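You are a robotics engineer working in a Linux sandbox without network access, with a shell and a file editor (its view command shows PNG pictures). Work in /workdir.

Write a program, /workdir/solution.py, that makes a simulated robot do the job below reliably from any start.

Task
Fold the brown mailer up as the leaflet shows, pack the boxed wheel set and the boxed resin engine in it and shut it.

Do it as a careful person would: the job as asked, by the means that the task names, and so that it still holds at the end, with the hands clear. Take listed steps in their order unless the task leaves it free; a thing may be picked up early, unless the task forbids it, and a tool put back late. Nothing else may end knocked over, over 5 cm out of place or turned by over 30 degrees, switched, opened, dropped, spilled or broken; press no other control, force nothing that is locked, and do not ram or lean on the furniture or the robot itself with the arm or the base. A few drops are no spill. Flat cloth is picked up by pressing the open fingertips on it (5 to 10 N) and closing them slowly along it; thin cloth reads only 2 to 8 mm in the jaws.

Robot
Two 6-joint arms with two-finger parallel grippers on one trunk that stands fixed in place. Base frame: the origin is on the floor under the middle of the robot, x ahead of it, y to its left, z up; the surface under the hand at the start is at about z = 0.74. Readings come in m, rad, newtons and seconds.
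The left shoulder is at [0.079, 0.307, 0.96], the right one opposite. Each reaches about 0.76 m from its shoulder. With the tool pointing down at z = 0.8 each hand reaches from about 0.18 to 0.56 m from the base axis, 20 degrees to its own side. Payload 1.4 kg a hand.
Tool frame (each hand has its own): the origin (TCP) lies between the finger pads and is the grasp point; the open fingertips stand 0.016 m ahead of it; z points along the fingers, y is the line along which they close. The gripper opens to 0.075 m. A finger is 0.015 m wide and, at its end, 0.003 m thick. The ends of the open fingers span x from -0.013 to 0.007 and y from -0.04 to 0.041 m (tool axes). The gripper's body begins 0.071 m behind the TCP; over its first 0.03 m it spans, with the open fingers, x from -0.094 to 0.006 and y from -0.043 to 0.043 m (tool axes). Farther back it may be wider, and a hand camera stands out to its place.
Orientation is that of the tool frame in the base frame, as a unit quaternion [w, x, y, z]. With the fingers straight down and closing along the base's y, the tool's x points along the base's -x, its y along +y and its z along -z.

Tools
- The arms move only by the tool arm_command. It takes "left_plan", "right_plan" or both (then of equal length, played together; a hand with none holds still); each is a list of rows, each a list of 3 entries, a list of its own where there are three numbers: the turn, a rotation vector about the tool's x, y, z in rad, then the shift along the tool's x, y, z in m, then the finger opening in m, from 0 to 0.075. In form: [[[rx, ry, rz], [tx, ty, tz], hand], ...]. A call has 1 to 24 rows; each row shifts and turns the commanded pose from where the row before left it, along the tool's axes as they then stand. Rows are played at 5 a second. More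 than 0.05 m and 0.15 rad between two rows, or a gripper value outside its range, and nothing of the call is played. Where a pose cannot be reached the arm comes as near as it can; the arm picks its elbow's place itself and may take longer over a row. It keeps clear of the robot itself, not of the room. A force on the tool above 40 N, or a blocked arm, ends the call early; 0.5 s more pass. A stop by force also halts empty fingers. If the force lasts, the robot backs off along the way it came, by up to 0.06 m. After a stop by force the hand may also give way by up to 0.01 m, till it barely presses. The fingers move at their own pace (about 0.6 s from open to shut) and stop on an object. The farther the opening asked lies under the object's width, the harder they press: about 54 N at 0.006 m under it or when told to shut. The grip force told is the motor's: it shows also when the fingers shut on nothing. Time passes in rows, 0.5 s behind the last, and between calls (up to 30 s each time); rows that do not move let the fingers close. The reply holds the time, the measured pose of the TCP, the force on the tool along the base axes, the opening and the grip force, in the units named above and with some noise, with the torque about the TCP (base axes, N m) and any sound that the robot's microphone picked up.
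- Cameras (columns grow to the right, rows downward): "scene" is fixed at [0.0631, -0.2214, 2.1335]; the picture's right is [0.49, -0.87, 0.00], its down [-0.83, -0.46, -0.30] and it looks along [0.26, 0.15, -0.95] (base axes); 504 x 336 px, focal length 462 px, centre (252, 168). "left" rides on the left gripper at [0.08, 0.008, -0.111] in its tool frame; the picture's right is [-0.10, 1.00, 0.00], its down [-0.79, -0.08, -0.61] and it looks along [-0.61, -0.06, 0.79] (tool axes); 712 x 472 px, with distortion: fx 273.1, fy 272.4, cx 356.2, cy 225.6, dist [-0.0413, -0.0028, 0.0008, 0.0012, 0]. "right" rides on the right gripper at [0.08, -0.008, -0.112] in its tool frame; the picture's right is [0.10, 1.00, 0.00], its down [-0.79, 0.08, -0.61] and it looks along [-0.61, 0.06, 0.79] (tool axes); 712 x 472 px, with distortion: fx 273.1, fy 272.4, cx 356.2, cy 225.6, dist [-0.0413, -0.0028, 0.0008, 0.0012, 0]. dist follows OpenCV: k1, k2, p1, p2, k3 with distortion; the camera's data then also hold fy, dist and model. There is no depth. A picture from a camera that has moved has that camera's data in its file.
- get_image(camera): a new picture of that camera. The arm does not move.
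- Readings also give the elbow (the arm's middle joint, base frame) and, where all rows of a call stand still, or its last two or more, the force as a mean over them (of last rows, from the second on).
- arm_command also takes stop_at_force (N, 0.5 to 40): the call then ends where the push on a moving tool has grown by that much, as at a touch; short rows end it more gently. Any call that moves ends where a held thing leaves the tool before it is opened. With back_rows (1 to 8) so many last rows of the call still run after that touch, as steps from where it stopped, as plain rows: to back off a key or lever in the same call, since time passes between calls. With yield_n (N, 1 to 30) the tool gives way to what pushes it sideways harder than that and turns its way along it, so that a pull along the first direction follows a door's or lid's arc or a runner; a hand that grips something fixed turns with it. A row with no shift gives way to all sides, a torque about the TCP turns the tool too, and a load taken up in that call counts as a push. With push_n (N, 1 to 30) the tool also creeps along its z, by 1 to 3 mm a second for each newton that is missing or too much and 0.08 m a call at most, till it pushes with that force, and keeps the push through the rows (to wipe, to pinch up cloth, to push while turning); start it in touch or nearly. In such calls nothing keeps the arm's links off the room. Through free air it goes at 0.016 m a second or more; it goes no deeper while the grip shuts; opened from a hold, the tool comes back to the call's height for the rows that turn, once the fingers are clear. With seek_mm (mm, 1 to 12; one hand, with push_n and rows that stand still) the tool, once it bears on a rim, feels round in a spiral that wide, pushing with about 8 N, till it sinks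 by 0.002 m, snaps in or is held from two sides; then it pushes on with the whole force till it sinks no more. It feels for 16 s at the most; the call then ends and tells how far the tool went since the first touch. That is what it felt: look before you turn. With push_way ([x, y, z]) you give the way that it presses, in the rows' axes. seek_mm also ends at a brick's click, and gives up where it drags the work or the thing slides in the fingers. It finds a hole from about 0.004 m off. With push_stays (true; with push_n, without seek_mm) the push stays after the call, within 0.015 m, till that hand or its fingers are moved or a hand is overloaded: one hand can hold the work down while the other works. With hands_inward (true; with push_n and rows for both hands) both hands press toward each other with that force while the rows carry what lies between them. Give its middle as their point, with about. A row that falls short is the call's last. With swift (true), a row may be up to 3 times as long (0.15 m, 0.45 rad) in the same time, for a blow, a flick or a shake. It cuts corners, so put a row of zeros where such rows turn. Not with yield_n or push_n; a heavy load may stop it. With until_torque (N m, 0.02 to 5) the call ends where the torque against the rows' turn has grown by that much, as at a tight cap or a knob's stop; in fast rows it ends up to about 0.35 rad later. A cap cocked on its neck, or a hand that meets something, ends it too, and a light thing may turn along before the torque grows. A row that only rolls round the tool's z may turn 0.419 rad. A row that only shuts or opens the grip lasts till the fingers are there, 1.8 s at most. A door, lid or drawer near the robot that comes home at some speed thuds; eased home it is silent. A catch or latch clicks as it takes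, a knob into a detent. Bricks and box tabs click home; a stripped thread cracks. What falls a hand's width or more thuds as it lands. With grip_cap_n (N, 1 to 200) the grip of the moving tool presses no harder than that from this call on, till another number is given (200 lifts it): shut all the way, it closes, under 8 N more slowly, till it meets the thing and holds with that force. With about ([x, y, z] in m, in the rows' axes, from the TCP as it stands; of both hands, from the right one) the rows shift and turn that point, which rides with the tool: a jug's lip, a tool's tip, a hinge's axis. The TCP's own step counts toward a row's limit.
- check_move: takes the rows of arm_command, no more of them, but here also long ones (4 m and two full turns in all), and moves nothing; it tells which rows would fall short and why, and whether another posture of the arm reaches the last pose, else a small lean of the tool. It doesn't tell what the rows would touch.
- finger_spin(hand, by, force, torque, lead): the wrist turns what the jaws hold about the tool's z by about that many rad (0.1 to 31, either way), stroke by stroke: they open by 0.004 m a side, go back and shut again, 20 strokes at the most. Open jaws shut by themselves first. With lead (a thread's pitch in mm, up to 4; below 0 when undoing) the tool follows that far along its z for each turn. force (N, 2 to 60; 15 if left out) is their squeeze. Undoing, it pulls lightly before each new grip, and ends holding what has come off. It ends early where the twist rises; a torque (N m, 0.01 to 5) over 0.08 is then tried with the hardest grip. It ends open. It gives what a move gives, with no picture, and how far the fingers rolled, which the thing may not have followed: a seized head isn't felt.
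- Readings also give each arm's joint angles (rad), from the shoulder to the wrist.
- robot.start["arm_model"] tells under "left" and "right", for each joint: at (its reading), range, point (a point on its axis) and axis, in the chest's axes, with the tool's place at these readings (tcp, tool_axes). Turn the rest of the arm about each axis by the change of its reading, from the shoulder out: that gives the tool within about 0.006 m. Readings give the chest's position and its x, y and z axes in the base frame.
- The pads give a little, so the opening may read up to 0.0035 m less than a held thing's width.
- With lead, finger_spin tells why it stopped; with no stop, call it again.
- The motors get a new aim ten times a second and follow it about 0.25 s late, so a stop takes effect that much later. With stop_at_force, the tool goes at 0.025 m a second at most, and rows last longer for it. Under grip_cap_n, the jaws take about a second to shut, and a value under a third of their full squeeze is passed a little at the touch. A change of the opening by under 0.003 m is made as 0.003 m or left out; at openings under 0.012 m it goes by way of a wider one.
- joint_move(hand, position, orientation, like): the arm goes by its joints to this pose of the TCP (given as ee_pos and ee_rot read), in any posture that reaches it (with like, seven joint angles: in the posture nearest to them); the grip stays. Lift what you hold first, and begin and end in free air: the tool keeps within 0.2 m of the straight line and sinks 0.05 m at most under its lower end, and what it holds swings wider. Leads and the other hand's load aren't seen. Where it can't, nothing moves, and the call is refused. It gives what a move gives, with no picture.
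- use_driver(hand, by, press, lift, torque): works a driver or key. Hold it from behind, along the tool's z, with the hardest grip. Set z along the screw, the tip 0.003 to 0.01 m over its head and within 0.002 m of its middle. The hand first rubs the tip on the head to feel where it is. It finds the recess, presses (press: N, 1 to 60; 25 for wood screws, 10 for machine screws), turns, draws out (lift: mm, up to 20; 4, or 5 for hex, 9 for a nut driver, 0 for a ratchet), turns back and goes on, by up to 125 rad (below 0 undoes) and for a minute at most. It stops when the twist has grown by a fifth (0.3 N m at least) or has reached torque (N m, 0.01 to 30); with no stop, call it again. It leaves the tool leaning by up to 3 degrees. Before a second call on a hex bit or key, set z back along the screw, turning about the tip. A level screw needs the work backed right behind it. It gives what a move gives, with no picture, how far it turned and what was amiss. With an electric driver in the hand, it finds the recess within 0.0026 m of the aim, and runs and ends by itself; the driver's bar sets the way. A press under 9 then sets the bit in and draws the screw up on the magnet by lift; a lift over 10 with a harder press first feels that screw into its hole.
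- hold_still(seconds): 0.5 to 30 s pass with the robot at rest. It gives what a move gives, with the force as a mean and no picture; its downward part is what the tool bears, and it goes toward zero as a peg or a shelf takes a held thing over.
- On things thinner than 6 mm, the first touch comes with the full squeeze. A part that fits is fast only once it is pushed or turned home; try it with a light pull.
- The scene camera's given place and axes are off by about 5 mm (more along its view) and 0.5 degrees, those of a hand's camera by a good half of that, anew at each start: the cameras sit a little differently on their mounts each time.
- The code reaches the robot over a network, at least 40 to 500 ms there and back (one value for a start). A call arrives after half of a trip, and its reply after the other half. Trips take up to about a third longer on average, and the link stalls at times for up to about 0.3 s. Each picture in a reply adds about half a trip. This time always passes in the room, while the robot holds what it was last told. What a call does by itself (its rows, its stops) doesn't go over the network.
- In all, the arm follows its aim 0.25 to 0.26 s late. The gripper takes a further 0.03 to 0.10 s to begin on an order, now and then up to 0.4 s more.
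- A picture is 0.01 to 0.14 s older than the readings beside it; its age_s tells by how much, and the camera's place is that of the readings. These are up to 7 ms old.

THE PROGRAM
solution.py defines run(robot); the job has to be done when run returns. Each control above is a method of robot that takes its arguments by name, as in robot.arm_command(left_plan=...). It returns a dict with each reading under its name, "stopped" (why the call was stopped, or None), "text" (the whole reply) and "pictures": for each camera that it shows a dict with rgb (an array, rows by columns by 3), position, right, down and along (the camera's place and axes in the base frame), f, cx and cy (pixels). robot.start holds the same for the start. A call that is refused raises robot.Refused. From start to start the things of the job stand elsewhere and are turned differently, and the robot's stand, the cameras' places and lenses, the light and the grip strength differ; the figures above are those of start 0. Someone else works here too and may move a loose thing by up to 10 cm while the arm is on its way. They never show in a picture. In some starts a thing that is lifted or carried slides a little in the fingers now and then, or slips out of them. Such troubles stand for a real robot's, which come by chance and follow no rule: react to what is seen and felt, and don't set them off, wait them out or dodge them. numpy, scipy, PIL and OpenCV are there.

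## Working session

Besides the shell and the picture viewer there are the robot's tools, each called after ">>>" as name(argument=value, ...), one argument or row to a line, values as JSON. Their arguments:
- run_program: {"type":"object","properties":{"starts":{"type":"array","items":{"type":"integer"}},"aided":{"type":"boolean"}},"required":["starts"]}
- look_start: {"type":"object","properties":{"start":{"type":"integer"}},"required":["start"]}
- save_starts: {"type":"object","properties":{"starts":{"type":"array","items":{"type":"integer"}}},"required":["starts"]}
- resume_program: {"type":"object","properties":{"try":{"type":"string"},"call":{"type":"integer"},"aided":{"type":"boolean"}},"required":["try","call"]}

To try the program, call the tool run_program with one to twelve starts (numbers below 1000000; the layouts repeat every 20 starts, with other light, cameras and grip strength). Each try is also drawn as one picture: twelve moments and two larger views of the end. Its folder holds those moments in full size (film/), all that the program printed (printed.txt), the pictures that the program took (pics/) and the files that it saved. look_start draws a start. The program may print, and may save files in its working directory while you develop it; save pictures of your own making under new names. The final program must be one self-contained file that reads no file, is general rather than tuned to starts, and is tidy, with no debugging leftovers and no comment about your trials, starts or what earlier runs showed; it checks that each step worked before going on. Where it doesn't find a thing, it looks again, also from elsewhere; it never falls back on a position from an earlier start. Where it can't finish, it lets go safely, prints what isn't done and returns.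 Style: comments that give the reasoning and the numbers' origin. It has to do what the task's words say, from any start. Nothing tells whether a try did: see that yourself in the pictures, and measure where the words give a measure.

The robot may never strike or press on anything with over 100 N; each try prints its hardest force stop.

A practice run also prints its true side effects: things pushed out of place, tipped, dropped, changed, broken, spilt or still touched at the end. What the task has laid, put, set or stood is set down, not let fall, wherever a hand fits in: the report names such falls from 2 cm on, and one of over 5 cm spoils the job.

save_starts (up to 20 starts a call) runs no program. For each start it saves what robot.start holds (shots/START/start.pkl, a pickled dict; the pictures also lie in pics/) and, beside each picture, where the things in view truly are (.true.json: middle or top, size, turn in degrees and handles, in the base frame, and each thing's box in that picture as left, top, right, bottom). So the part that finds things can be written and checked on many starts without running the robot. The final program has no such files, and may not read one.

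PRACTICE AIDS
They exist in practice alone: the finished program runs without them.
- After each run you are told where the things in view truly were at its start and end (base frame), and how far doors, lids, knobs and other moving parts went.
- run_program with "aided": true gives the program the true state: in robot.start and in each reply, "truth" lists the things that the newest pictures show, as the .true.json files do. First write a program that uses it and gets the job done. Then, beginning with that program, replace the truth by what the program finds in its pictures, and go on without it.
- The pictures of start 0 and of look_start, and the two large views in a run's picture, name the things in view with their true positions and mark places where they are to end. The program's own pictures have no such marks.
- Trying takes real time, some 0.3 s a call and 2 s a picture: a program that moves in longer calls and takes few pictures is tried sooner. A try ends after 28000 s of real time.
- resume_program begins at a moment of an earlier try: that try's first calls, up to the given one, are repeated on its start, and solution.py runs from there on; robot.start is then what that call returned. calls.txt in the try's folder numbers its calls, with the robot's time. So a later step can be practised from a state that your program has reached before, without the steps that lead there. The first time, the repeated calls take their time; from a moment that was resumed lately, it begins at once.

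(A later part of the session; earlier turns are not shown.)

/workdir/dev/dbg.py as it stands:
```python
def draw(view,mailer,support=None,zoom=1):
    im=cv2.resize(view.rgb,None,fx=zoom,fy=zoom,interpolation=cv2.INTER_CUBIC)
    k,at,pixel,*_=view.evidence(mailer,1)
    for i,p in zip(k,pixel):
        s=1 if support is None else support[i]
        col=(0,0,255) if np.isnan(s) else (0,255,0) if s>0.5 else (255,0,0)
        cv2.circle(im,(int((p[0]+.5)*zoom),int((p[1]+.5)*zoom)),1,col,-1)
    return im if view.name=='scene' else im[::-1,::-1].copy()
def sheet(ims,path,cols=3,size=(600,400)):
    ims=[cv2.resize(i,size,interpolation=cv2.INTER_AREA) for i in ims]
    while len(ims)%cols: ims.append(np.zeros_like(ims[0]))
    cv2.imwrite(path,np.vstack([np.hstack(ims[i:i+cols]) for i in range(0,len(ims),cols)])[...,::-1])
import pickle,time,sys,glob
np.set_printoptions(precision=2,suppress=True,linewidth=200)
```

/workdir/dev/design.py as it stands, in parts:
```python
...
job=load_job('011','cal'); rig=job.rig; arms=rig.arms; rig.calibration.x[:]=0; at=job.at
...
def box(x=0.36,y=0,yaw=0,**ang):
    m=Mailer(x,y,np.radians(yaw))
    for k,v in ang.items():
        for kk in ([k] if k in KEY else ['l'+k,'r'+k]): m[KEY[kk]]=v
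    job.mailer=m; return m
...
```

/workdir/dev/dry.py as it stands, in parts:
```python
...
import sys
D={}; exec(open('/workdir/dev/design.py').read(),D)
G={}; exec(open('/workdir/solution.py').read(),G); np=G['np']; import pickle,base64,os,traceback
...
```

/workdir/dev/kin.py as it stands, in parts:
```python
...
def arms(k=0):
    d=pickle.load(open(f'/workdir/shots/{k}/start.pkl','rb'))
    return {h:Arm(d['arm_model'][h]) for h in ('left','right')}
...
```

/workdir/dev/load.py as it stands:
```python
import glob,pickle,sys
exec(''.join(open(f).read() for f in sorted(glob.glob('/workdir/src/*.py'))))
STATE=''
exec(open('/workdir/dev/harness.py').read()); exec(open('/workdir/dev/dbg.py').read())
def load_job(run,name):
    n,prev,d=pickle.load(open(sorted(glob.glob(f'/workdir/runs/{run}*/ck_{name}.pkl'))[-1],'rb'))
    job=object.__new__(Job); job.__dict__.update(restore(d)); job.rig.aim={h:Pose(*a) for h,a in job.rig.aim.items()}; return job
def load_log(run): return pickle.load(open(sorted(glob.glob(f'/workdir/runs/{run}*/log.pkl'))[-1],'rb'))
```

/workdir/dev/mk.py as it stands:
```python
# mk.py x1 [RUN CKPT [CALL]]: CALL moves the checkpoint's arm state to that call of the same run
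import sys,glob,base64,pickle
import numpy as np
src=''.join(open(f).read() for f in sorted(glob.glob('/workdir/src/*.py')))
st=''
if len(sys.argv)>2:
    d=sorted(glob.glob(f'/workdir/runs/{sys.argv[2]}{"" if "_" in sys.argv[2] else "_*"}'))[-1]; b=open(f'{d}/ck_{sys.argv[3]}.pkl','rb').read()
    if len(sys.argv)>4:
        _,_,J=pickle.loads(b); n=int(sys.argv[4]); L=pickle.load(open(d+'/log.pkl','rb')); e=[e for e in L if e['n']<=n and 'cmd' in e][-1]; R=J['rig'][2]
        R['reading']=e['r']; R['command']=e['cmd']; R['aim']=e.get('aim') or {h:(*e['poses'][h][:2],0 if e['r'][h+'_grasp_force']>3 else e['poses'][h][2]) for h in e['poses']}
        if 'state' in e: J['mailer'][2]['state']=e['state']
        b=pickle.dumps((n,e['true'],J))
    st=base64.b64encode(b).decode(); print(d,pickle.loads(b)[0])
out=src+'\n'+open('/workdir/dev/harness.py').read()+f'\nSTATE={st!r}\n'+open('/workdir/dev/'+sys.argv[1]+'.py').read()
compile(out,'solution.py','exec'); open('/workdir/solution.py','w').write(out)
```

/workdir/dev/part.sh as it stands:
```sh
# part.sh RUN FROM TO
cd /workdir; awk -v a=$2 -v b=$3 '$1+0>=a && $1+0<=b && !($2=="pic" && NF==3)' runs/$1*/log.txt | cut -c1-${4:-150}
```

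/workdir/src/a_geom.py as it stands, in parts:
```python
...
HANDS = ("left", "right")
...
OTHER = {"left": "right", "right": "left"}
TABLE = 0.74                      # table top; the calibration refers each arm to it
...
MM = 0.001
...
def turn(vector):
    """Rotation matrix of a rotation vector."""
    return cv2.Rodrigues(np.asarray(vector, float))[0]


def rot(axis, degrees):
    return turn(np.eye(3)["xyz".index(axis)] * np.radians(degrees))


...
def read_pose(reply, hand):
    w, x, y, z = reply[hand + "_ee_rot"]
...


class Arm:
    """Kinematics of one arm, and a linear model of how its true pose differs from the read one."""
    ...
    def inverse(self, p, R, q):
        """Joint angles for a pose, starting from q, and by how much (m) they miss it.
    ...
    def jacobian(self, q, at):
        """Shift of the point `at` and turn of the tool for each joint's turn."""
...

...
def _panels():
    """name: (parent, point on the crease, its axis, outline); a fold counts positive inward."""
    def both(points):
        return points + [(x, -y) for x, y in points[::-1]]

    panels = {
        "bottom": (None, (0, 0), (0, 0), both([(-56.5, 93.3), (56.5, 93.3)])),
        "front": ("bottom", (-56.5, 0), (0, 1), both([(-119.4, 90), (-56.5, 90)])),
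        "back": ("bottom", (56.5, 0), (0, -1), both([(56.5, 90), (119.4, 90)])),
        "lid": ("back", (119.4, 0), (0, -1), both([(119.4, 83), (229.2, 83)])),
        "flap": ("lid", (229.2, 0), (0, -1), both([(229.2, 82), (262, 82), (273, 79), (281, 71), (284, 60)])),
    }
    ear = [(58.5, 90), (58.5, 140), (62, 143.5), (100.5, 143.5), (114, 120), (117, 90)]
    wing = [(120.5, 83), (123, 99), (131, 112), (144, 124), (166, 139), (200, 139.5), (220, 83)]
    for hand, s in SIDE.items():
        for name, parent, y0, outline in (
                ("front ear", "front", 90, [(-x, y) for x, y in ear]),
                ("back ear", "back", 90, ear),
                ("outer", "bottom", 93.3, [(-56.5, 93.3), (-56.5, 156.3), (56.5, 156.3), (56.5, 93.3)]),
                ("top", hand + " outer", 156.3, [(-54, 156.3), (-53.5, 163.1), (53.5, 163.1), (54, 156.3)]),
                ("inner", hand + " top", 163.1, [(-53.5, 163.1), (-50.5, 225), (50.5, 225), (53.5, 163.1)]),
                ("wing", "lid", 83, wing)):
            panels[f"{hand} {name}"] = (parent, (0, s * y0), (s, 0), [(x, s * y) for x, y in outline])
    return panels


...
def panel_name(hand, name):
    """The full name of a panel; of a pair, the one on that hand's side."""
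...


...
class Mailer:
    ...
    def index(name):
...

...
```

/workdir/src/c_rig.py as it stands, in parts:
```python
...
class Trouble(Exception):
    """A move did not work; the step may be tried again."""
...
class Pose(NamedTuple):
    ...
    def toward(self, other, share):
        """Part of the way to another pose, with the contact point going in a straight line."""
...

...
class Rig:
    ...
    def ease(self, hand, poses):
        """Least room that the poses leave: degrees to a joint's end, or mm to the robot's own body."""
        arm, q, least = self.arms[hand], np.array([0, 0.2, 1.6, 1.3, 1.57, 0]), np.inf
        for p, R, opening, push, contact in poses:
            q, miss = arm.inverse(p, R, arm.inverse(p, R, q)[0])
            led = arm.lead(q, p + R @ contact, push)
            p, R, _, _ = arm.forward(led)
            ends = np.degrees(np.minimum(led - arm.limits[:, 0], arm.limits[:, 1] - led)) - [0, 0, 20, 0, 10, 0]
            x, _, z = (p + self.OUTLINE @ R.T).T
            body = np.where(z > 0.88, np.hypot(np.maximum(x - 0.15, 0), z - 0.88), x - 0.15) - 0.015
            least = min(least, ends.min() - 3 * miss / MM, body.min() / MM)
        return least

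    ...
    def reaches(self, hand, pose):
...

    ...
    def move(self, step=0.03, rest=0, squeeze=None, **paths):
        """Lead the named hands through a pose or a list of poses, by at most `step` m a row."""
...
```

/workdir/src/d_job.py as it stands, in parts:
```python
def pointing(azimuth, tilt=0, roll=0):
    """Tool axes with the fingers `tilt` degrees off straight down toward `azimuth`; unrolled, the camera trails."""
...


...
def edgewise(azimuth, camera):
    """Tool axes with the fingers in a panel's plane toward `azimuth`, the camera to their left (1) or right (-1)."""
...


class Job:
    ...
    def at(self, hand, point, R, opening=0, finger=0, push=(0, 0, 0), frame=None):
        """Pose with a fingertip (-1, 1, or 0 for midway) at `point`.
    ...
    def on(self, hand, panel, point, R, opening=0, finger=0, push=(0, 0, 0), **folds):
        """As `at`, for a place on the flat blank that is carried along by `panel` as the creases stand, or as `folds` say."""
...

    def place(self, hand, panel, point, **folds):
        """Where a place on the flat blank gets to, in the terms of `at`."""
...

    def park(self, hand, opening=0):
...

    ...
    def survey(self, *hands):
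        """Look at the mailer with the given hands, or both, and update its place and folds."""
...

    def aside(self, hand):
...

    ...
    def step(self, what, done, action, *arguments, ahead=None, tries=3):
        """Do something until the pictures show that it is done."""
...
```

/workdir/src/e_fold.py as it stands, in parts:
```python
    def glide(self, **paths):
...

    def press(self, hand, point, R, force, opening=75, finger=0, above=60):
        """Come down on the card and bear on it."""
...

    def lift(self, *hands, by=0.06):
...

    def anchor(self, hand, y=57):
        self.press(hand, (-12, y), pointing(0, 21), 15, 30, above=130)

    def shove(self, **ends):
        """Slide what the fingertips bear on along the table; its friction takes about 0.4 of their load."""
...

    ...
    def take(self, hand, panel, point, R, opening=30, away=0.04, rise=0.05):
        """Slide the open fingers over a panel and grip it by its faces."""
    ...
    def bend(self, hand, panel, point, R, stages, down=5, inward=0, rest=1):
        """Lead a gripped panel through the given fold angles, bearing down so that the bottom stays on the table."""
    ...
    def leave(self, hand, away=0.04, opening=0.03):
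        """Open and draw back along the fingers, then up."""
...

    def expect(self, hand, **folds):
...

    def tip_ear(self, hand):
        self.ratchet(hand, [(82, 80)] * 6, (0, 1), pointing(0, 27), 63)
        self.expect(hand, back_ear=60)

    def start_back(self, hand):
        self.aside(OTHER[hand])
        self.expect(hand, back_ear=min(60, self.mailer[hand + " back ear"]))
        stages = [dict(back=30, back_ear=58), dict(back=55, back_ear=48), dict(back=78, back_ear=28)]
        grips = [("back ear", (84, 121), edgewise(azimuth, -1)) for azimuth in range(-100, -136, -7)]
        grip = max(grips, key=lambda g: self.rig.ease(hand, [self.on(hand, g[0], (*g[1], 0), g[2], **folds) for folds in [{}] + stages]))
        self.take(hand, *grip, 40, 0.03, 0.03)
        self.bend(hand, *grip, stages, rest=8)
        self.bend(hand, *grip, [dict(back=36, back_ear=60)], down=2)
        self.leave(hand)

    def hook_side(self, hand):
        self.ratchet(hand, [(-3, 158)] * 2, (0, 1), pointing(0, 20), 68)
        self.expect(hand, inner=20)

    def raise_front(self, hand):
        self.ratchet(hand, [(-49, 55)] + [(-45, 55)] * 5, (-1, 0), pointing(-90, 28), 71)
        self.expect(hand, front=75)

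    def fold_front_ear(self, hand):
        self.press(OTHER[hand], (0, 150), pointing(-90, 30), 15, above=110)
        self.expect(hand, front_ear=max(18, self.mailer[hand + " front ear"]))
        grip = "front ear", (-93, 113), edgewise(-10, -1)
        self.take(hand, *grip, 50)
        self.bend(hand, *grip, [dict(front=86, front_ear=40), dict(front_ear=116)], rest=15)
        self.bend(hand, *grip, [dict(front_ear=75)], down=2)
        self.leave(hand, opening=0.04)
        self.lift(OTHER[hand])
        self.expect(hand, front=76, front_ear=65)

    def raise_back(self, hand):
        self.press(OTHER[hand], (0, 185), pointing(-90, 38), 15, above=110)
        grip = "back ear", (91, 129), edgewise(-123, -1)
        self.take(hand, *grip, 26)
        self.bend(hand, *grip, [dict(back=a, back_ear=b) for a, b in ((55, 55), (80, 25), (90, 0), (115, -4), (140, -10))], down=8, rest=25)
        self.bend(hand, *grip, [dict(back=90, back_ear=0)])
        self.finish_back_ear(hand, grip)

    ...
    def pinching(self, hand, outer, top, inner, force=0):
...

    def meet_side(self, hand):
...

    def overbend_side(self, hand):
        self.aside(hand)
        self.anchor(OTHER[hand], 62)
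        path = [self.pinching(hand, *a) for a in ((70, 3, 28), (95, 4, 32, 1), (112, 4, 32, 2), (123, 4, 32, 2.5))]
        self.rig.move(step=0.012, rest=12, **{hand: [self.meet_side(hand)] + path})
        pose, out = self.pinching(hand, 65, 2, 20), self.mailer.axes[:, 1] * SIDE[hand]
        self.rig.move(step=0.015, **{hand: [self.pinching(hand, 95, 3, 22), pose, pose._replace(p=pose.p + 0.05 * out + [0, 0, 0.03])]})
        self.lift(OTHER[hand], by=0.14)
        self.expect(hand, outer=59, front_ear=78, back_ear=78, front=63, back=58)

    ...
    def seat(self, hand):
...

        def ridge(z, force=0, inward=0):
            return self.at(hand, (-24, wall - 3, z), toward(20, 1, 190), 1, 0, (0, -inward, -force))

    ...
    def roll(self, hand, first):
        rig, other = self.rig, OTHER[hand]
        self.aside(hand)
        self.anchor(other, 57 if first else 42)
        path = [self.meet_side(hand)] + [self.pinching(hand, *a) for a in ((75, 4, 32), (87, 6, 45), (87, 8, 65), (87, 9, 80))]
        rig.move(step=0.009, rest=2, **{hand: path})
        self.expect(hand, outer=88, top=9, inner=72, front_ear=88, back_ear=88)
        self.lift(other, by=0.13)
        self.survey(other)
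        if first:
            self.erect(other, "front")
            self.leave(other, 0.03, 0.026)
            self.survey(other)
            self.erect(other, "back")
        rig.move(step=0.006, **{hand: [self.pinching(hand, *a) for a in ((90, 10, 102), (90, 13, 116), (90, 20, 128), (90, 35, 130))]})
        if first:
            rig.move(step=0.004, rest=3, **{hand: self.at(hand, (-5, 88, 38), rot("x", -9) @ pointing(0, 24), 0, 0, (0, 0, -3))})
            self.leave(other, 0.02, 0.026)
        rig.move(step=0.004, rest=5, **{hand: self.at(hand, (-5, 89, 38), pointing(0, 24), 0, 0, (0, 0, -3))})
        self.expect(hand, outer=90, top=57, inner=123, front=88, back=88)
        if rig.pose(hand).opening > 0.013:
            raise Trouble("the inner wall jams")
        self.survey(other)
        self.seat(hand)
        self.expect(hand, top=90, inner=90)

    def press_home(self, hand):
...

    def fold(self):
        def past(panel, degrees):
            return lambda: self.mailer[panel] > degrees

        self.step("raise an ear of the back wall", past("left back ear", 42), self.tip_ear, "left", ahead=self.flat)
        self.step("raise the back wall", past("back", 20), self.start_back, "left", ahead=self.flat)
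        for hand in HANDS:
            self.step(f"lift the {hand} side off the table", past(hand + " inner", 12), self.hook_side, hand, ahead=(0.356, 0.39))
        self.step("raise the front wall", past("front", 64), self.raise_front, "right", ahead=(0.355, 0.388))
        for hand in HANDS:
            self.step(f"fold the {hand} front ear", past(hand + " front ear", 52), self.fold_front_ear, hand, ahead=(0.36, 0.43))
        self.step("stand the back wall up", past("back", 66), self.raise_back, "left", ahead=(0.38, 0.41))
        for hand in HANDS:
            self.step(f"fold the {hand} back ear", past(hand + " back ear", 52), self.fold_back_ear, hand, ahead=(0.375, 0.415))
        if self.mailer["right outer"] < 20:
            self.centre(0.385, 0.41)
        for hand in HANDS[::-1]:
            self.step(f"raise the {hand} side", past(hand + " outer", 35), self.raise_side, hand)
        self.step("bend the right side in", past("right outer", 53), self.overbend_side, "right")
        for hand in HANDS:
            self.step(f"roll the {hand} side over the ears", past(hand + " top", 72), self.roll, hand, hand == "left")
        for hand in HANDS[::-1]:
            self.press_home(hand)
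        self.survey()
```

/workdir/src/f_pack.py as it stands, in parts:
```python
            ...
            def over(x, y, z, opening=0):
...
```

```bash
cd /workdir && grep -l "F=1[45][0-9]" runs/*/log.txt runs/*/printed.txt 2>/dev/null | head; for f in $(grep -l "F=1[45][0-9]" runs/*/log.txt runs/*/printed.txt 2>/dev/null | tail -1); do d=$(dirname $f); awk '/^STATE=/{p=1;next} p' $d/solution.py | cut -c1-220 | head -60; grep -B6 -A3 "F=1[45][0-9]" $f | cut -c1-200 | head -30; done
```

```text
runs/046_start1/log.txt
def experiment(job,spy):
    rig=job.rig; at=job.at
    if job.mailer is None: job.calibrate()
    _lines.clear()
    rig.move(step=0.01,squeeze=200,right=Pose(*rig.pose('right')[:2],OPEN)); job.lift('right'); job.glide(right=job.park('right'))
    rig.look('scene'); sync(job,spy)
    h='right' if job.mailer.state[2]>-0.1 else 'left'; o=OTHER[h]
    w=71
    for i in range(7):
        n=len(spy.log)
        w=job.tip_up(h,(-45 if i else -49,55),(-1,0),pointing(-90,28),w)
        LOG('stroke',round(w),max([e['true'].get('F',0) for e in spy.log[n:]]+[0]),spy.prev.get('F'),spy.prev['M']); sync(job,spy)
        if w<25: break
    job.glide(**{h:job.park(h)}); rig.look('scene'); sync(job,spy); LOG(spy.prev.get('F'))
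    spy.verbose=True
    job.press(o,(10,185),pointing(-90,35),15)
    R=pointing(-70,25)
    P=[at(h,job.place(h,'front',(-105,40,-4),front=F),R) for F in(45,70,95,120,145,170)]
    job.glide(**{h:[P[0]._replace(p=P[0].p+[0,0,0.08]),P[0]]})
    rig.move(step=0.008,**{h:P[1:4]})
    rig.move(step=0.008,**{h:P[4]})
    rig.move(step=0.008,**{h:P[5]})
    rig.move(step=0.008,rest=15,**{h:P[5]._replace(push=np.array([0,0,-6.]))})
    rig.look(o)
    rig.move(step=0.01,**{h:P[4::-1]})
    job.lift(h,o); job.glide(**{k:job.park(k) for k in HANDS}); rig.look('scene')
84  L -29,185,13|46,185,13 F-0.1,0.1,0.7 g75/0  
85  L -29,187,1|46,186,1 F-0.2,-0.6,-15.0 g75/0  
86  R -98,41,33 F0.1,0.0,-0.6  
87  R -50,41,44 F1.5,0.2,-0.9 F=106 
88  R -32,41,34 F2.2,-0.2,-2.6 F=129 
89  R -27,40,27 F4.6,-2.2,-9.8 M=(412,-7,0,8,0) F=139 rfe=-3 lfe=-3 
90  R -26,41,23 F3.9,-1.8,-14.0 F=144 rfe=-15 lfe=-15 
91 pic left  
92  R -96,41,34 F0.6,-0.4,-1.5 M=(412,-7,1,8,0) F=83 rfe=-2 lfe=-2 
93  L -30,185,61|45,184,61 F-0.2,0.4,0.3 g75/0 R -97,42,94 F-0.2,0.2,0.1  
```

```bash
cd /workdir && python3 - <<'EOF'
import re
p='src/c_rig.py'; s=open(p).read()
s=s.replace('''"""Least room that the poses leave: degrees to a joint's end, or mm to the robot's own body."""''','''"""Least room that the poses leave: degrees to a joint's end, or mm to the table or the robot's own body."""''')
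s=s.replace("least = min(least, ends.min() - 3 * miss / MM, body.min() / MM)","table = z[self.OUTLINE[:, 2] < 0] - TABLE\n            least = min(least, ends.min() - 3 * miss / MM, body.min() / MM, table.min() / MM)")
open(p,'w').write(s)
EOF
cat > dev/d1.py <<'EOF'
exec(open('/workdir/dev/design.py').read())
h='left'
for x in (0.27,0.285,0.30,0.32,0.345):
  for ear in (55,75):
    box(x,0,0,lbe=ear); s='x%.3f e%d'%(x,ear)
    for az in range(-100,-150,-7):
        R=edgewise(az,-1); P=job.on(h,'back ear',(84,121,0),R); near=P._replace(p=P.p-0.03*P.R[:,2]+[0,0,0.03])
        s+=' | %d:'%az+','.join('%.0f'%rig.ease(h,[q]) for q in [near,P]+[job.on(h,'back ear',(84,121,0),R,push=(0,0,-5),back=a,back_ear=b) for a,b in((30,58),(55,48),(80,26))])
    print(s)
EOF
python3 dev/d1.py
```

```text
x0.270 e55 | -100:40,42,16,-16,-42 | -107:28,40,25,-6,-30 | -114:16,27,33,6,-10 | -121:3,14,42,13,-2 | -128:-18,-0,48,22,3 | -135:-40,-21,38,30,9 | -142:-61,-42,28,39,15 | -149:-82,-63,17,48,22
x0.270 e75 | -100:31,42,16,-16,-42 | -107:21,32,25,-6,-30 | -114:10,21,33,6,-10 | -121:-5,10,42,13,-2 | -128:-164,-6,48,22,3 | -135:-212,-26,38,30,9 | -142:-67,-46,28,39,15 | -149:-87,-66,17,48,22
x0.285 e55 | -100:38,42,20,-5,-45 | -107:26,37,28,2,-30 | -114:13,24,37,9,-11 | -121:-3,10,47,17,2 | -128:-166,-8,46,25,7 | -135:-47,-29,36,34,13 | -142:-68,-49,25,43,19 | -149:-89,-70,14,48,26
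x0.285 e75 | -100:29,40,20,-5,-45 | -107:18,29,28,2,-30 | -114:6,18,37,9,-11 | -121:-12,5,47,17,2 | -128:-204,-15,46,25,7 | -135:-54,-34,36,34,13 | -142:-74,-54,25,43,19 | -149:-94,-74,14,48,26
x0.300 e55 | -100:35,42,23,-1,-48 | -107:22,33,32,5,-31 | -114:9,20,41,13,-11 | -121:-10,5,51,21,5 | -128:-32,-18,43,29,10 | -135:-54,-44,33,38,16 | -142:-76,-57,21,47,23 | -149:-97,-78,9,45,29
x0.300 e75 | -100:26,37,23,-1,-48 | -107:15,26,32,5,-31 | -114:1,14,41,13,-11 | -121:-139,-1,51,21,5 | -128:-41,-29,43,29,10 | -135:-62,-45,33,38,16 | -142:-82,-62,21,47,23 | -149:-102,-82,9,45,29
x0.320 e55 | -100:32,42,29,3,-50 | -107:18,29,38,10,-31 | -114:2,14,47,17,-12 | -121:-20,-4,51,26,8 | -128:-42,-34,40,34,15 | -135:-64,-54,28,43,21 | -142:-86,-75,16,52,28 | -149:-107,-88,-0,42,34
x0.320 e75 | -100:22,33,29,3,-50 | -107:10,21,38,10,-31 | -114:-9,7,47,17,-12 | -121:-30,-15,51,26,8 | -128:-51,-43,40,34,15 | -135:-72,-63,28,43,21 | -142:-92,-81,16,52,28 | -149:-112,-92,-0,42,34
x0.345 e55 | -100:26,37,35,9,-51 | -107:11,22,45,16,-33 | -114:-10,4,53,24,-13 | -121:-33,-34,46,32,7 | -128:-55,-52,35,41,22 | -135:-77,-73,22,51,28 | -142:-99,-94,7,48,34 | -149:-120,-115,-24,38,41
x0.345 e75 | -100:17,27,35,9,-51 | -107:0,13,45,16,-33 | -114:-22,-6,53,24,-13 | -121:-43,-41,46,32,7 | -128:-64,-61,35,41,22 | -135:-85,-81,22,51,28 | -142:-106,-101,7,48,34 | -149:-126,-121,-24,38,41
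```

```bash
cd /workdir && cat > dev/d1.py <<'EOF'
exec(open('/workdir/dev/load.py').read())
for d in sorted(glob.glob('/workdir/runs/09*'))+sorted(glob.glob('/workdir/runs/089*')):
    job=load_job(d.split('/')[-1],'cal')
    L=[e for e in pickle.load(open(d+'/log.pkl','rb')) if 'cmd' in e]; steps=[(int(l.split()[1]),l) for l in open(d+'/log.txt') if l.startswith('STEP')]+[(9999,'')]
    for (a,l),(b,_) in zip(steps,steps[1:]):
        k,h=('lbe','left') if 'an ear' in l else ('F','right') if 'raise the front' in l else ('li','left') if 'left side off' in l else ('ri','right') if 'right side off' in l else (None,None)
        if not k: continue
        E=[e for e in L if a<e['n']<=b]; arm=job.rig.arms[h]
        up=lambda e:abs(e['aim'][h][1][2,1])>0.3
        def load(e):
            p,R=read_pose(e['r'],h); q=arm.inverse(p,R,np.array(e['r'][h+'_joint angles'])[Arm.JOINTS])[0]; bent=arm.inverse(*e['cmd'][h],q)[0]-q
            s=np.sign(e['aim'][h][4][1]); g=e['r'][h+'_grip_width']; ti=p+R@[.004,s*g/2,.016]; to=p+R@[.004,-s*g/2,.016]
            A=np.vstack([arm.jacobian(q,ti)[:3],arm.jacobian(q,to)[2:3]]); f=np.linalg.lstsq((A/Arm.STIFFNESS).T,bent,rcond=None)[0]
            return 'Ni%.0f No%.1f roll%.1f g%.1f/%.0f'%(-f[2],-f[3],np.degrees(np.arcsin(-s*e['poses'][h][1][2,1])),g*1000,e['r'][h+'_grasp_force'])
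        for em,e0,e1,e2 in zip(E,E[1:],E[2:],E[3:]):
            if up(e2) and not up(e1) and e1['true'].get(k,0)<6: print(d[-11:],k,load(em),'|',load(e0),'|',load(e1),e1['true'].get(k,0),'>',e2['true'].get(k,0))
EOF
python3 dev/d1.py
```

```text
090_start23 lbe Ni13 No3.6 roll-1.5 g74.6/0 | Ni16 No1.0 roll-1.9 g61.0/7 | Ni18 No-1.8 roll1.4 g60.8/6 4 > 0
090_start23 lbe Ni14 No2.9 roll-1.7 g72.6/0 | Ni15 No1.8 roll-1.8 g61.8/8 | Ni18 No-1.3 roll1.4 g61.6/7 4 > 9
090_start23 li Ni15 No3.4 roll-1.6 g75.0/0 | Ni16 No2.0 roll-1.8 g66.2/12 | Ni22 No-4.5 roll1.0 g65.9/11 2 > 50
090_start23 ri Ni12 No4.8 roll-1.7 g74.6/0 | Ni15 No1.9 roll-1.7 g65.8/11 | Ni19 No-2.6 roll1.4 g65.0/8 3 > 50
090_start23 F Ni18 No0.4 roll-1.2 g74.9/0 | Ni17 No1.1 roll-1.3 g70.4/9 | Ni20 No-1.7 roll1.9 g70.1/6 4 > 0
090_start23 F Ni15 No4.5 roll1.4 g14.7/1 | Ni30 No-10.3 roll1.9 g1.8/0 | Ni9 No9.2 roll5.3 g0.0/46 0 > 0
090_start23 F Ni18 No1.0 roll-1.6 g74.9/0 | Ni18 No0.2 roll-1.5 g69.9/6 | Ni21 No-3.1 roll1.6 g69.8/5 4 > 7
090_start28 lbe Ni17 No1.5 roll-1.5 g74.9/0 | Ni19 No-0.7 roll-1.4 g59.8/11 | Ni20 No-2.9 roll1.7 g59.8/10 4 > 7
090_start35 lbe Ni15 No3.5 roll-1.4 g74.9/0 | Ni18 No0.6 roll-1.5 g62.6/12 | Ni21 No-3.0 roll1.6 g62.4/11 4 > 50
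090_start35 li Ni15 No4.5 roll-1.4 g74.9/0 | Ni19 No-0.2 roll-1.6 g66.6/8 | Ni22 No-4.2 roll1.6 g66.6/7 2 > 50
090_start35 ri Ni12 No1.9 roll-1.6 g75.0/1 | Ni14 No-0.1 roll-1.7 g66.2/12 | Ni17 No-2.8 roll1.9 g65.5/8 3 > 50
090_start35 F Ni15 No1.9 roll-1.2 g70.1/6 | Ni15 No1.9 roll-0.7 g68.2/10 | Ni20 No-2.7 roll2.9 g67.9/9 4 > 8
090_start36 lbe Ni14 No3.7 roll-1.6 g74.9/0 | Ni17 No0.1 roll-1.9 g59.5/10 | Ni19 No-1.5 roll1.5 g59.2/9 4 > 51
089_start36 lbe Ni14 No3.2 roll-1.3 g74.9/0 | Ni17 No0.3 roll-1.5 g60.2/11 | Ni19 No-2.1 roll1.9 g59.8/10 4 > 7
```

```bash
cd /workdir && sed -n 101,118p dev/src_v1/e_fold.py; grep -l "ro=11[0-9]\|ro=10[7-9]" runs/*/log.txt | tail -3; sh dev/part.sh 090_start23 425 490 150
```

```text
    def pinching(self, hand, outer, top, inner, force=0):
        folds = dict(outer=outer, top=top, inner=inner)
        tip = self.place(hand, "inner", (-5, 197, -1.4), **folds)
        _, across, up = (self.place(hand, "outer", (-5, 124, -1.4), **folds) - tip) * [1, 1, -1]
        lean = min(57, np.degrees(np.arctan2(up, across)))
        pose = self.at(hand, tip, rot("x", -lean) @ pointing(0, 24), np.hypot(up, across), -1, (0, -force, 0))
        return pose._replace(contact=pose.contact * [1, 0, 1])

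    def meet_side(self, hand):
        now = [self.mailer[f"{hand} {name}"] for name in ("outer", "top", "inner")]
        pose, out = self.pinching(hand, *now), self.mailer.axes[:, 1] * SIDE[hand]
        self.glide(**{hand: [pose._replace(p=pose.p + 0.05 * out + [0, 0, 0.05]), pose._replace(p=pose.p + 0.03 * out)]})
        return pose

    def quit_side(self, hand):
        pose, out = self.pinching(hand, 65, 2, 20), self.mailer.axes[:, 1] * SIDE[hand]
        self.rig.move(step=0.015, **{hand: [self.pinching(hand, 95, 3, 22), pose, pose._replace(p=pose.p + 0.05 * out + [0, 0, 0.03])]})

runs/053_start16/log.txt
runs/070_start16/log.txt
runs/071_start16/log.txt
426  R -92,417,184 F0.2,-0.3,-0.0  
427  L -12,47,14|-12,77,14 F-0.1,-0.2,0.0 g30/0  
428  L -15,48,-1|-15,78,-1 F-0.1,0.1,-14.4 g30/0  
429  R -6,182,84|-6,221,24 F-0.8,0.8,0.3 g72/0  
430  R 2,30,77|2,86,31 F1.3,-7.7,-4.2 g72/2 rt=13 ri=60 ro=100 rbe=114 rfe=118 F=64 B=62 
431  R 2,30,77|2,86,31 F1.2,-7.7,-4.1 g72/2 rt=12 rbe=113 rfe=117 F=63 B=61 
432  R -4,175,130|-4,214,70 F-1.2,1.3,0.1 g72/0 ri=29 rt=2 B=60 ro=55 rfe=70 rbe=69 
433  L -14,49,140|-14,79,140 F-0.3,-0.1,-0.1 g30/0  
434  L -61,145,199 F-0.1,0.2,0.6 R -59,144,202 F0.2,0.0,-1.2  
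437  L -96,426,183 F-0.2,-0.2,0.8 B=61 
438  R -13,42,13|-13,72,13 F-0.3,0.0,0.7 g30/0  
439  R -15,42,0|-15,72,1 F0.1,-0.1,-15.1 g30/0 rt=1 
440  L -6,188,77|-6,227,18 F-0.3,0.3,0.1 g70/0  
441  L -2,61,82|-1,95,38 F1.1,-1.9,-2.2 g55/0 lt=10 li=62 lo=92 lfe=94 lbe=94 rbe=68 
442  R -13,43,131|-13,73,131 F-0.0,-0.4,-0.2 g30/0 li=63 lbe=93 
443  R -60,144,200 F-0.0,0.1,0.1 M=(400,-7,0,-1,0) lo=91 lfe=92 lbe=92 
446  R -56,91,89|-65,116,84 F-0.0,0.3,0.5 g27/0 M=(400,-8,0,-1,0) lfe=91 lbe=91 ro=54 
447  R -42,89,46|-50,114,42 F-0.0,0.0,0.5 g27/0 rfe=68 lo=90 lbe=90 ro=48 ri=26 rbe=66 
448  R -46,102,43 F-0.3,0.3,1.4 g2/59 M=(400,-9,0,-1,0) rfe=71 lfe=90 
449  R -27,91,33 F0.3,-0.0,-4.3 g2/59 rfe=91 F=90 
450  R -27,78,33|-27,104,33 F0.1,0.1,-0.0 g26/0 rfe=79 F=82 
451  R -22,78,113|-21,104,114 F0.1,-0.0,-0.4 g26/0 rfe=77 F=80 
452  R -60,145,200 F0.1,0.1,-0.1 M=(401,-9,0,-1,0) 
455  R 24,105,89|34,129,84 F-0.1,0.4,0.7 g26/0 M=(401,-10,0,-1,0) 
456  R 40,94,50|49,118,45 F-0.1,-0.2,-0.2 g26/0 li=62 rt=0 ro=44 rfe=75 F=79 
457  R 45,104,48 F-0.1,0.1,0.1 g2/59 M=(401,-10,1,-1,0) 
458  R 20,90,35 F0.5,0.1,-5.3 g2/58 M=(401,-10,0,-1,0) rbe=89 B~89 
459  L 3,74,49|3,90,42 F1.3,-1.7,-4.5 g17/6 M=(401,-13,1,-1,0) lt=28 li=126 rbe=91 {'stopped': 'stopped in row 10 (left hand): the held thing left the
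460  L 3,74,48|3,90,41 F0.9,-1.4,-3.8 g17/6 R 20,92,35 F-0.3,-0.2,-4.9 g2/59 M=(401,-13,0,-1,0) 
461  L 2,80,43|3,90,41 F-0.9,-0.3,-3.5 g11/41 lt=47 li=124 rfe=76 
462  R 17,79,32|17,104,32 F-0.3,0.3,0.5 g26/0 M=(400,-12,10,-1,6) lt=54 rbe=84 ro=34 rfe=72 B=90 
463  R 5,79,96|5,104,96 F-1.6,0.5,1.9 g26/0 M=(400,-12,12,-1,7) lt=56 li=123 rfe=73 rbe=85 ro=37 
464  L 2,82,42|2,90,42 F-0.6,-0.2,-3.7 g8/49 M=(401,-14,2,0,1) 
465  R -60,145,198 F0.1,0.1,0.9 lt=57 li=122 F=81 L=-4 
468  R -5,-32,80|-5,-21,69 F-0.3,1.3,1.1 g15/0 rfe=74 
469  R -4,-77,21|-4,-67,9 F0.7,-1.2,-0.9 g15/0 M=(403,-13,1,1,1) lt=58 L=-3 
470  R -6,-78,13|-6,-68,2 F0.1,-0.0,-9.9 g15/0 M=(404,-12,1,1,0) 
471  R -6,-87,23|-6,-68,2 F0.3,-0.0,-10.2 g28/0 M=(404,-12,0,1,0) L=-4 
472  L -24,89,84 F-0.1,0.0,0.3 li=120 lt=59 L=-2 
473  L -27,89,66 F0.3,-0.1,-10.1 li=119 lt=60 
474  R -5,-87,26|-6,-65,2 F1.1,-2.3,-11.8 g32/0 M=(404,-11,0,1,0) lt=61 F=82 L=-1 rbe=84 
475  L -48,86,33 F-2.6,4.7,-6.9 M=(403,-9,3,1,2) li=111 lt=66 B=89 rfe=75 ro=38 
476  R -6,-89,27|-6,-67,3 F1.1,-1.6,-11.5 g32/0  
477  L -50,87,31 F-3.0,4.9,-9.5 M=(403,-9,4,1,2) li=110 lt=67 
478  R -7,-92,29|-7,-68,3 F1.2,-1.1,-10.9 g35/0 M=(403,-7,3,1,2) li=112 lt=68 
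479  L -47,89,39 F-0.5,3.5,5.5 M=(402,-4,0,1,0) li=113 lt=62 B=88 rbe=83 
480  R -7,-91,28|-8,-68,2 F1.0,-0.9,-10.5 g35/0 M=(402,-4,0,0,0) ro=39 
481  L -52,89,31 F-2.5,4.8,-7.8 li=111 lt=64 
482  R -7,-91,28|-7,-68,2 F0.9,-0.8,-10.4 g35/0 li=110 lt=65 
483  L -57,90,26 F-3.1,5.4,-10.5 M=(402,-4,1,0,0) li=109 lt=66 
484  L -55,89,28 F-2.5,5.1,-7.4  
485  L -55,89,86 F-0.2,0.3,1.0 M=(402,-3,0,0,0) 
486  R -5,-76,15|-5,-68,6 F0.5,-0.2,-0.2 g12/0 M=(401,2,1,0,0) li=103 lo=89 lfe=89 lbe=89 lt=52 B=82 rbe=76 
487  R -3,23,159|-3,31,149 F0.2,-0.1,-0.4 g12/0 M=(401,7,0,0,0) lfe=76 li=72 F=78 lt=36 lo=48 lbe=75 rfe=72 rbe=71 B~76 
488  L -60,145,200 F0.1,-0.3,-0.2 R -58,144,201 F0.1,-0.0,-0.6 ro=42 
```

```bash
cd /workdir && python3 - <<'EOF'
p='src/e_fold.py'; s=open(p).read()
def between(a,b,new):
    global s
    i=s.index('    def '+a+'('); j=s.index('    def '+b+'(') if b else len(s); s=s[:i]+new+s[j:]
def rep(a,b):
    global s
    assert s.count(a)==1,(a,s.count(a)); s=s.replace(a,b)
rep('''    def anchor(self, hand, y=57):
        self.press(hand, (-12, y), pointing(0, 21), 15, 30, above=130)''','''    def anchor(self, hand, y=50):
        self.press(hand, (-12, y), rot("x", -15) @ pointing(0, 21), 15, 4, above=130)''')
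between('centre','take','''    def nudge(self, x):
        """Slide and turn the mailer with one hand on its bottom."""
        hand = "left" if self.mailer.state[1] > 0 else "right"
        self.aside(OTHER[hand])
        self.press(hand, (-5, 0), pointing(0, 21), 9, 70, above=140)
        self.mailer.state[:3] = x, 0, 0
        self.shove(**{hand: self.at(hand, (-5, 0, 1), pointing(0, 21), 70, 0, (0, 0, -9))})
        self.lift(hand, by=0.14)

    def centre(self, near, far, slack=1):
        """Bring the mailer square before the robot, between `near` and `far` m ahead."""
        def there():
            x, y, yaw = self.mailer.state[:3]
            return near < x < far and abs(y) < 0.022 * slack and abs(yaw) < np.radians(4) * slack

        flat = all(self.mailer[hand + " outer"] < 15 for hand in HANDS)
        self.step("bring the mailer within reach", there, self.drag if flat else self.nudge, (near + far) / 2, tries=5)

    def tip_up(self, hand, panel, point, outward, R, inside, length):
        """Bear on the card at `point`, `inside` mm from a crease, pinch the far edge of its panel and tip it up."""
        rig = self.rig
        outward, angle = np.array([*outward, 0]), self.mailer[panel_name(hand, panel)]
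        finger, width = -np.sign(R[:, 1] @ outward), inside + length * np.cos(np.radians(angle))
        flat = angle < 14
        start = -3.3 if flat else 4

        def pose(degrees, opening, force, z=1, shared=False, under=0):
            p = self.at(hand, (*point, z), turn(np.cross(outward, [0, 0, 1]) * np.radians(degrees)) @ R, opening, finger, (0, 0, -force))
            return p._replace(opening=max(opening - under, 0) * MM, contact=p.contact * [1, 0.6 if shared else 1, 1])

        self.glide(**{hand: [pose(start, 75, 0, z) for z in (80, 15)], OTHER[hand]: self.park(OTHER[hand])})
        rig.move(step=0.004, rest=1, **{hand: [pose(start, 75, 0), pose(start, 75, 19, shared=flat)]})
        while True:
            rig.move(step=0.005, rest=3, squeeze=13 if flat else 10, **{hand: pose(start, width, 19, shared=flat, under=8)})
            felt = rig.pose(hand).opening / MM
            if flat or width <= 10 or rig.reading[hand + "_grasp_force"] > 5 and felt > width - 6:
                break
            width = max(10, width - (8 if width > 45 else 16))
        rig.move(step=0.001, **{hand: pose(start + 4, felt, 19, under=10)})
        # A panel that already stands steeply slides up the closing finger till it is upright.
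        lean = 48 if felt > 25 else 20
        while lean > 10 and not rig.reaches(hand, pose(lean + 2, felt, 19)):
            lean -= 3
        rig.move(step=0.008, rest=3 if felt > 25 else 12, **{hand: pose(lean, felt, 17, under=14)})
        rig.move(step=0.01, squeeze=200, **{hand: [pose(lean / 2, max(felt, 20), 12), pose(0, 75, 6)]})
        self.lift(hand, by=0.07)
        self.expect(hand, **{panel: 62 if felt <= 25 else 21 + 0.6 * angle})

''')
between('tip_ear','fold_front_ear','''    def tip_ear(self, hand):
        self.tip_up(hand, "back ear", (82, 80), (0, 1), pointing(0, 27), 10, 53)

    def start_back(self, hand):
        def ease(R):
            first = self.on(hand, "back ear", (84, 121, 0), R)
            near = first._replace(p=first.p - 0.03 * first.R[:, 2] + [0, 0, 0.02])
            return self.rig.ease(hand, [near, first] + [self.on(hand, "back ear", (84, 121, 0), R, push=(0, 0, -5), **s) for s in stages])

        self.aside(OTHER[hand])
        for end in (84, 76, 66, 56):
            stages = [dict(back=35, back_ear=58), dict(back=55, back_ear=48), dict(back=end, back_ear=95 - 0.85 * end)]
            R = max((edgewise(azimuth, -1) for azimuth in range(-100, -145, -4)), key=ease)
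            if ease(R) > 4:
                break
        grip = "back ear", (84, 121), R
        self.take(hand, *grip, 40, 0.03, 0.02)
        self.bend(hand, *grip, stages, rest=8)
        self.bend(hand, *grip, [dict(back=end / 2, back_ear=60)], down=2)
        self.leave(hand, 0.03)

    def hook_side(self, hand):
        self.tip_up(hand, "inner", (-3, 158), (0, 1), pointing(0, 20), 5, 62)

    def tip_front(self, hand):
        self.tip_up(hand, "front", (-49, 55), (-1, 0), pointing(-90, 28), 8, 63)

    def raise_front(self, hand):
        """Reach under the wall's edge with the shut fingers and push it up and far over."""
        R, now = toward(8, -25, 95), min(self.mailer["front"], 60)
        path = [self.place(hand, "front", (-119, 40, 0), front=a) - gap for a, gap in
                ((now, (20, 0, -50)), (now, (20, 0, 16)), (now, (3, 0, 16)), (now / 2 + 31, (2, 0, 16)), (62, (2, 0, 17)))]
        path += [self.place(hand, "front", (-105, 40, -4), front=a) for a in (70, 95, 120, 145, 168)]
        path = [self.at(hand, point, R) for point in path]
        self.aside(hand)
        self.press(OTHER[hand], (25, 150), pointing(-90, 32), 15, 30, above=110)
        self.glide(**{hand: path[:2]})
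        self.rig.move(step=0.007, rest=15, **{hand: path[2:] + [path[-1]._replace(push=np.array([0, 0, -6.0]))]})
        self.rig.move(step=0.012, **{hand: path[-2:3:-1]})
        self.lift(*HANDS)
        self.expect(hand, front=82)

''')
rep("self.press(OTHER[hand], (0, 185), pointing(-90, 38), 15, above=110)","self.press(OTHER[hand], (-15, 153), pointing(-90, 40), 15, 36, above=110)")
rep("self.expect(hand, front=76, front_ear=65)","self.expect(hand, front=82, front_ear=65)")
rep("def pinching(self, hand, outer, top, inner, force=0):","def pinching(self, hand, outer, top, inner, force=0, low=124):")
rep('(-5, 124, -1.4), **folds','(-5, low, -1.4), **folds')
rep("((70, 3, 28), (95, 4, 32, 1), (112, 4, 32, 2), (123, 4, 32, 2.5))","((70, 3, 28, 0, 128), (95, 4, 32, 1, 132), (112, 4, 32, 2, 134), (123, 4, 32, 2.5, 134))")
rep("return self.at(hand, (-24, wall - 3, z), toward(20, 1, 190), 1, 0, (0, -inward, -force))","return self.at(hand, (-10, wall + 1, z), toward(0, -11, 90), 8, 0, (0, 0, -force))")
rep("def ridge(z, force=0, inward=0):","def ridge(z, force=0):")
rep('''        self.anchor(other, 57 if first else 42)
        path = [self.meet_side(hand)] + [self.pinching(hand, *a) for a in ((75, 4, 32), (87, 6, 45), (87, 8, 65), (87, 9, 80))]
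        rig.move(step=0.009, rest=2, **{hand: path})
        self.expect(hand, outer=88, top=9, inner=72, front_ear=88, back_ear=88)
''','''        self.anchor(other, 50 if first else 38)
        top, inner = self.mailer[hand + " top"], self.mailer[hand + " inner"]

        def stages(*folds):
            return [self.pinching(hand, a, max(b, top), max(c, inner), 3 * (top + inner > 85 and a < 90)) for a, b, c in folds]

        path = [self.meet_side(hand)] + stages((75, 4, 32), (87, 6, 45), (87, 8, 65), (87, 9, 80))
        rig.move(step=0.009, rest=2, **{hand: path})
        self.expect(hand, outer=88, top=max(9, top), inner=max(68, inner), front_ear=88, back_ear=88)
''')
rep('''            raise Trouble("the inner wall jams")
''','''            rig.move(step=0.01, **{hand: stages((90, 20, 128), (90, 10, 102)) + path[::-1]})
            raise Trouble("the inner wall jams")
''')
between('fold',None,'''    def fold(self):
        def past(panel, degrees):
            return lambda: self.mailer[panel] > degrees

        if self.mailer["back"] < 37:
            self.step("raise an ear of the back wall", past("left back ear", 48), self.tip_ear, "left", ahead=self.flat, tries=9)
        self.step("raise the back wall", past("back", 37), self.start_back, "left", ahead=self.flat, tries=4)
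        for hand in HANDS:
            self.step(f"lift the {hand} side off the table", past(hand + " inner", 17), self.hook_side, hand, ahead=(0.356, 0.39), tries=5)
        self.step("tip the front wall up", past("front", 28), self.tip_front, "right", ahead=(0.355, 0.388), tries=8)
        self.step("stand the front wall up", past("front", 76), self.raise_front, "right", ahead=(0.365, 0.41))
        for hand in HANDS:
            self.step(f"fold the {hand} front ear", past(hand + " front ear", 52), self.fold_front_ear, hand, ahead=(0.36, 0.43))
        self.step("stand the back wall up", past("back", 70), self.raise_back, "left", ahead=(0.38, 0.41))
        for hand in HANDS:
            self.step(f"fold the {hand} back ear", past(hand + " back ear", 52), self.fold_back_ear, hand, ahead=(0.375, 0.415))
        self.step("raise the right side", past("right outer", 35), self.raise_side, "right", ahead=(0.385, 0.41))
        self.step("raise the left side", past("left outer", 35), self.raise_side, "left", ahead=(0.378, 0.42, 2))
        self.step("bend the right side in", past("right outer", 53), self.overbend_side, "right", ahead=(0.378, 0.42, 2))
        for hand in HANDS:
            self.step(f"roll the {hand} side over the ears", past(hand + " top", 72), self.roll, hand, hand == "left", ahead=(0.378, 0.42, 2))
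        for hand in HANDS[::-1]:
            self.press_home(hand)
        self.survey()
        self.centre(0.38, 0.408, 1.3)
''')
open(p,'w').write(s)
EOF
python3 dev/mk.py x1 090_start23 cal && python3 dev/dry.py | grep -v "lift<\|free_box" | cut -c1-170 | uniq | head -120
```

```text
/workdir/runs/090_start23 31
-- bring the mailer within reach 18
-- raise an ear of the back wall 32
-- raise an ear of the back wall 54
-- raise the back wall 84
-- raise the back wall 107
-- bring the mailer within reach 131
-- lift the left side off the table 143
-- lift the right side off the table 165
-- tip the front wall up 187
body 18 gap 99 (36, 'r3') tip_up<tip_front
body 19 gap 99 (37, 'r3') tip_up<tip_front
-- tip the front wall up 208
-- stand the front wall up 240
-- fold the left front ear 267
-- fold the right front ear 301
-- bring the mailer within reach 335
-- stand the back wall up 347
-- fold the right back ear 394
-- raise the right side 425
-- raise the left side 459
-- bend the right side in 494
PATH left lfe:-0(u+1@65 row11/12) glide<press<anchor
PATH right rfe:-4(f-1@13 row2/12) ro:-5(f-1@28 row3/12) rt:-7(f-1@35 row3/12) ri:-13(palm@99 row2/12) overbend_side
-- roll the left side over the ears 522
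PATH right ri:-2(f-1@41 row8/9) glide<take<erect
body 91 gap 2 (49, 'r3') seat<roll
body 61 gap 4 (50, 'r4') seat<roll
-- roll the right side over the ears 631
body 87 gap 1 (48, 'l3') seat<roll
body 62 gap 2 (48, 'l4') seat<roll
body 90 gap 14 (42, 'r4') seat<roll
body 99 gap 8 (42, 'r4') seat<roll
body 63 gap 9 (53, 'l3') seat<roll
body 99 gap 13 (45, 'r4') seat<roll
body 99 gap 7 (45, 'r4') seat<roll
body 63 gap 7 (53, 'l3') seat<roll
body 99 gap 9 (45, 'r4') seat<roll
-- pack 740
PATH left table:-1(f-1@0 row2/3) pack
-- pack 763
PATH right table:-2(f-1@0 row2/3) pack
-- crease the left wing of the lid 786
-- crease the right wing of the lid 825
-- crease the tuck flap 865
-- fold the tuck flap in 902
-- fold the right wing in 922
body 99 gap 99 (7, 'r6') glide<pinch_wing
-- fold the left wing in 948
body 99 gap 99 (5, 'l6') glide<pinch_wing
-- shut the lid 975
dry ok, 1010 s
```

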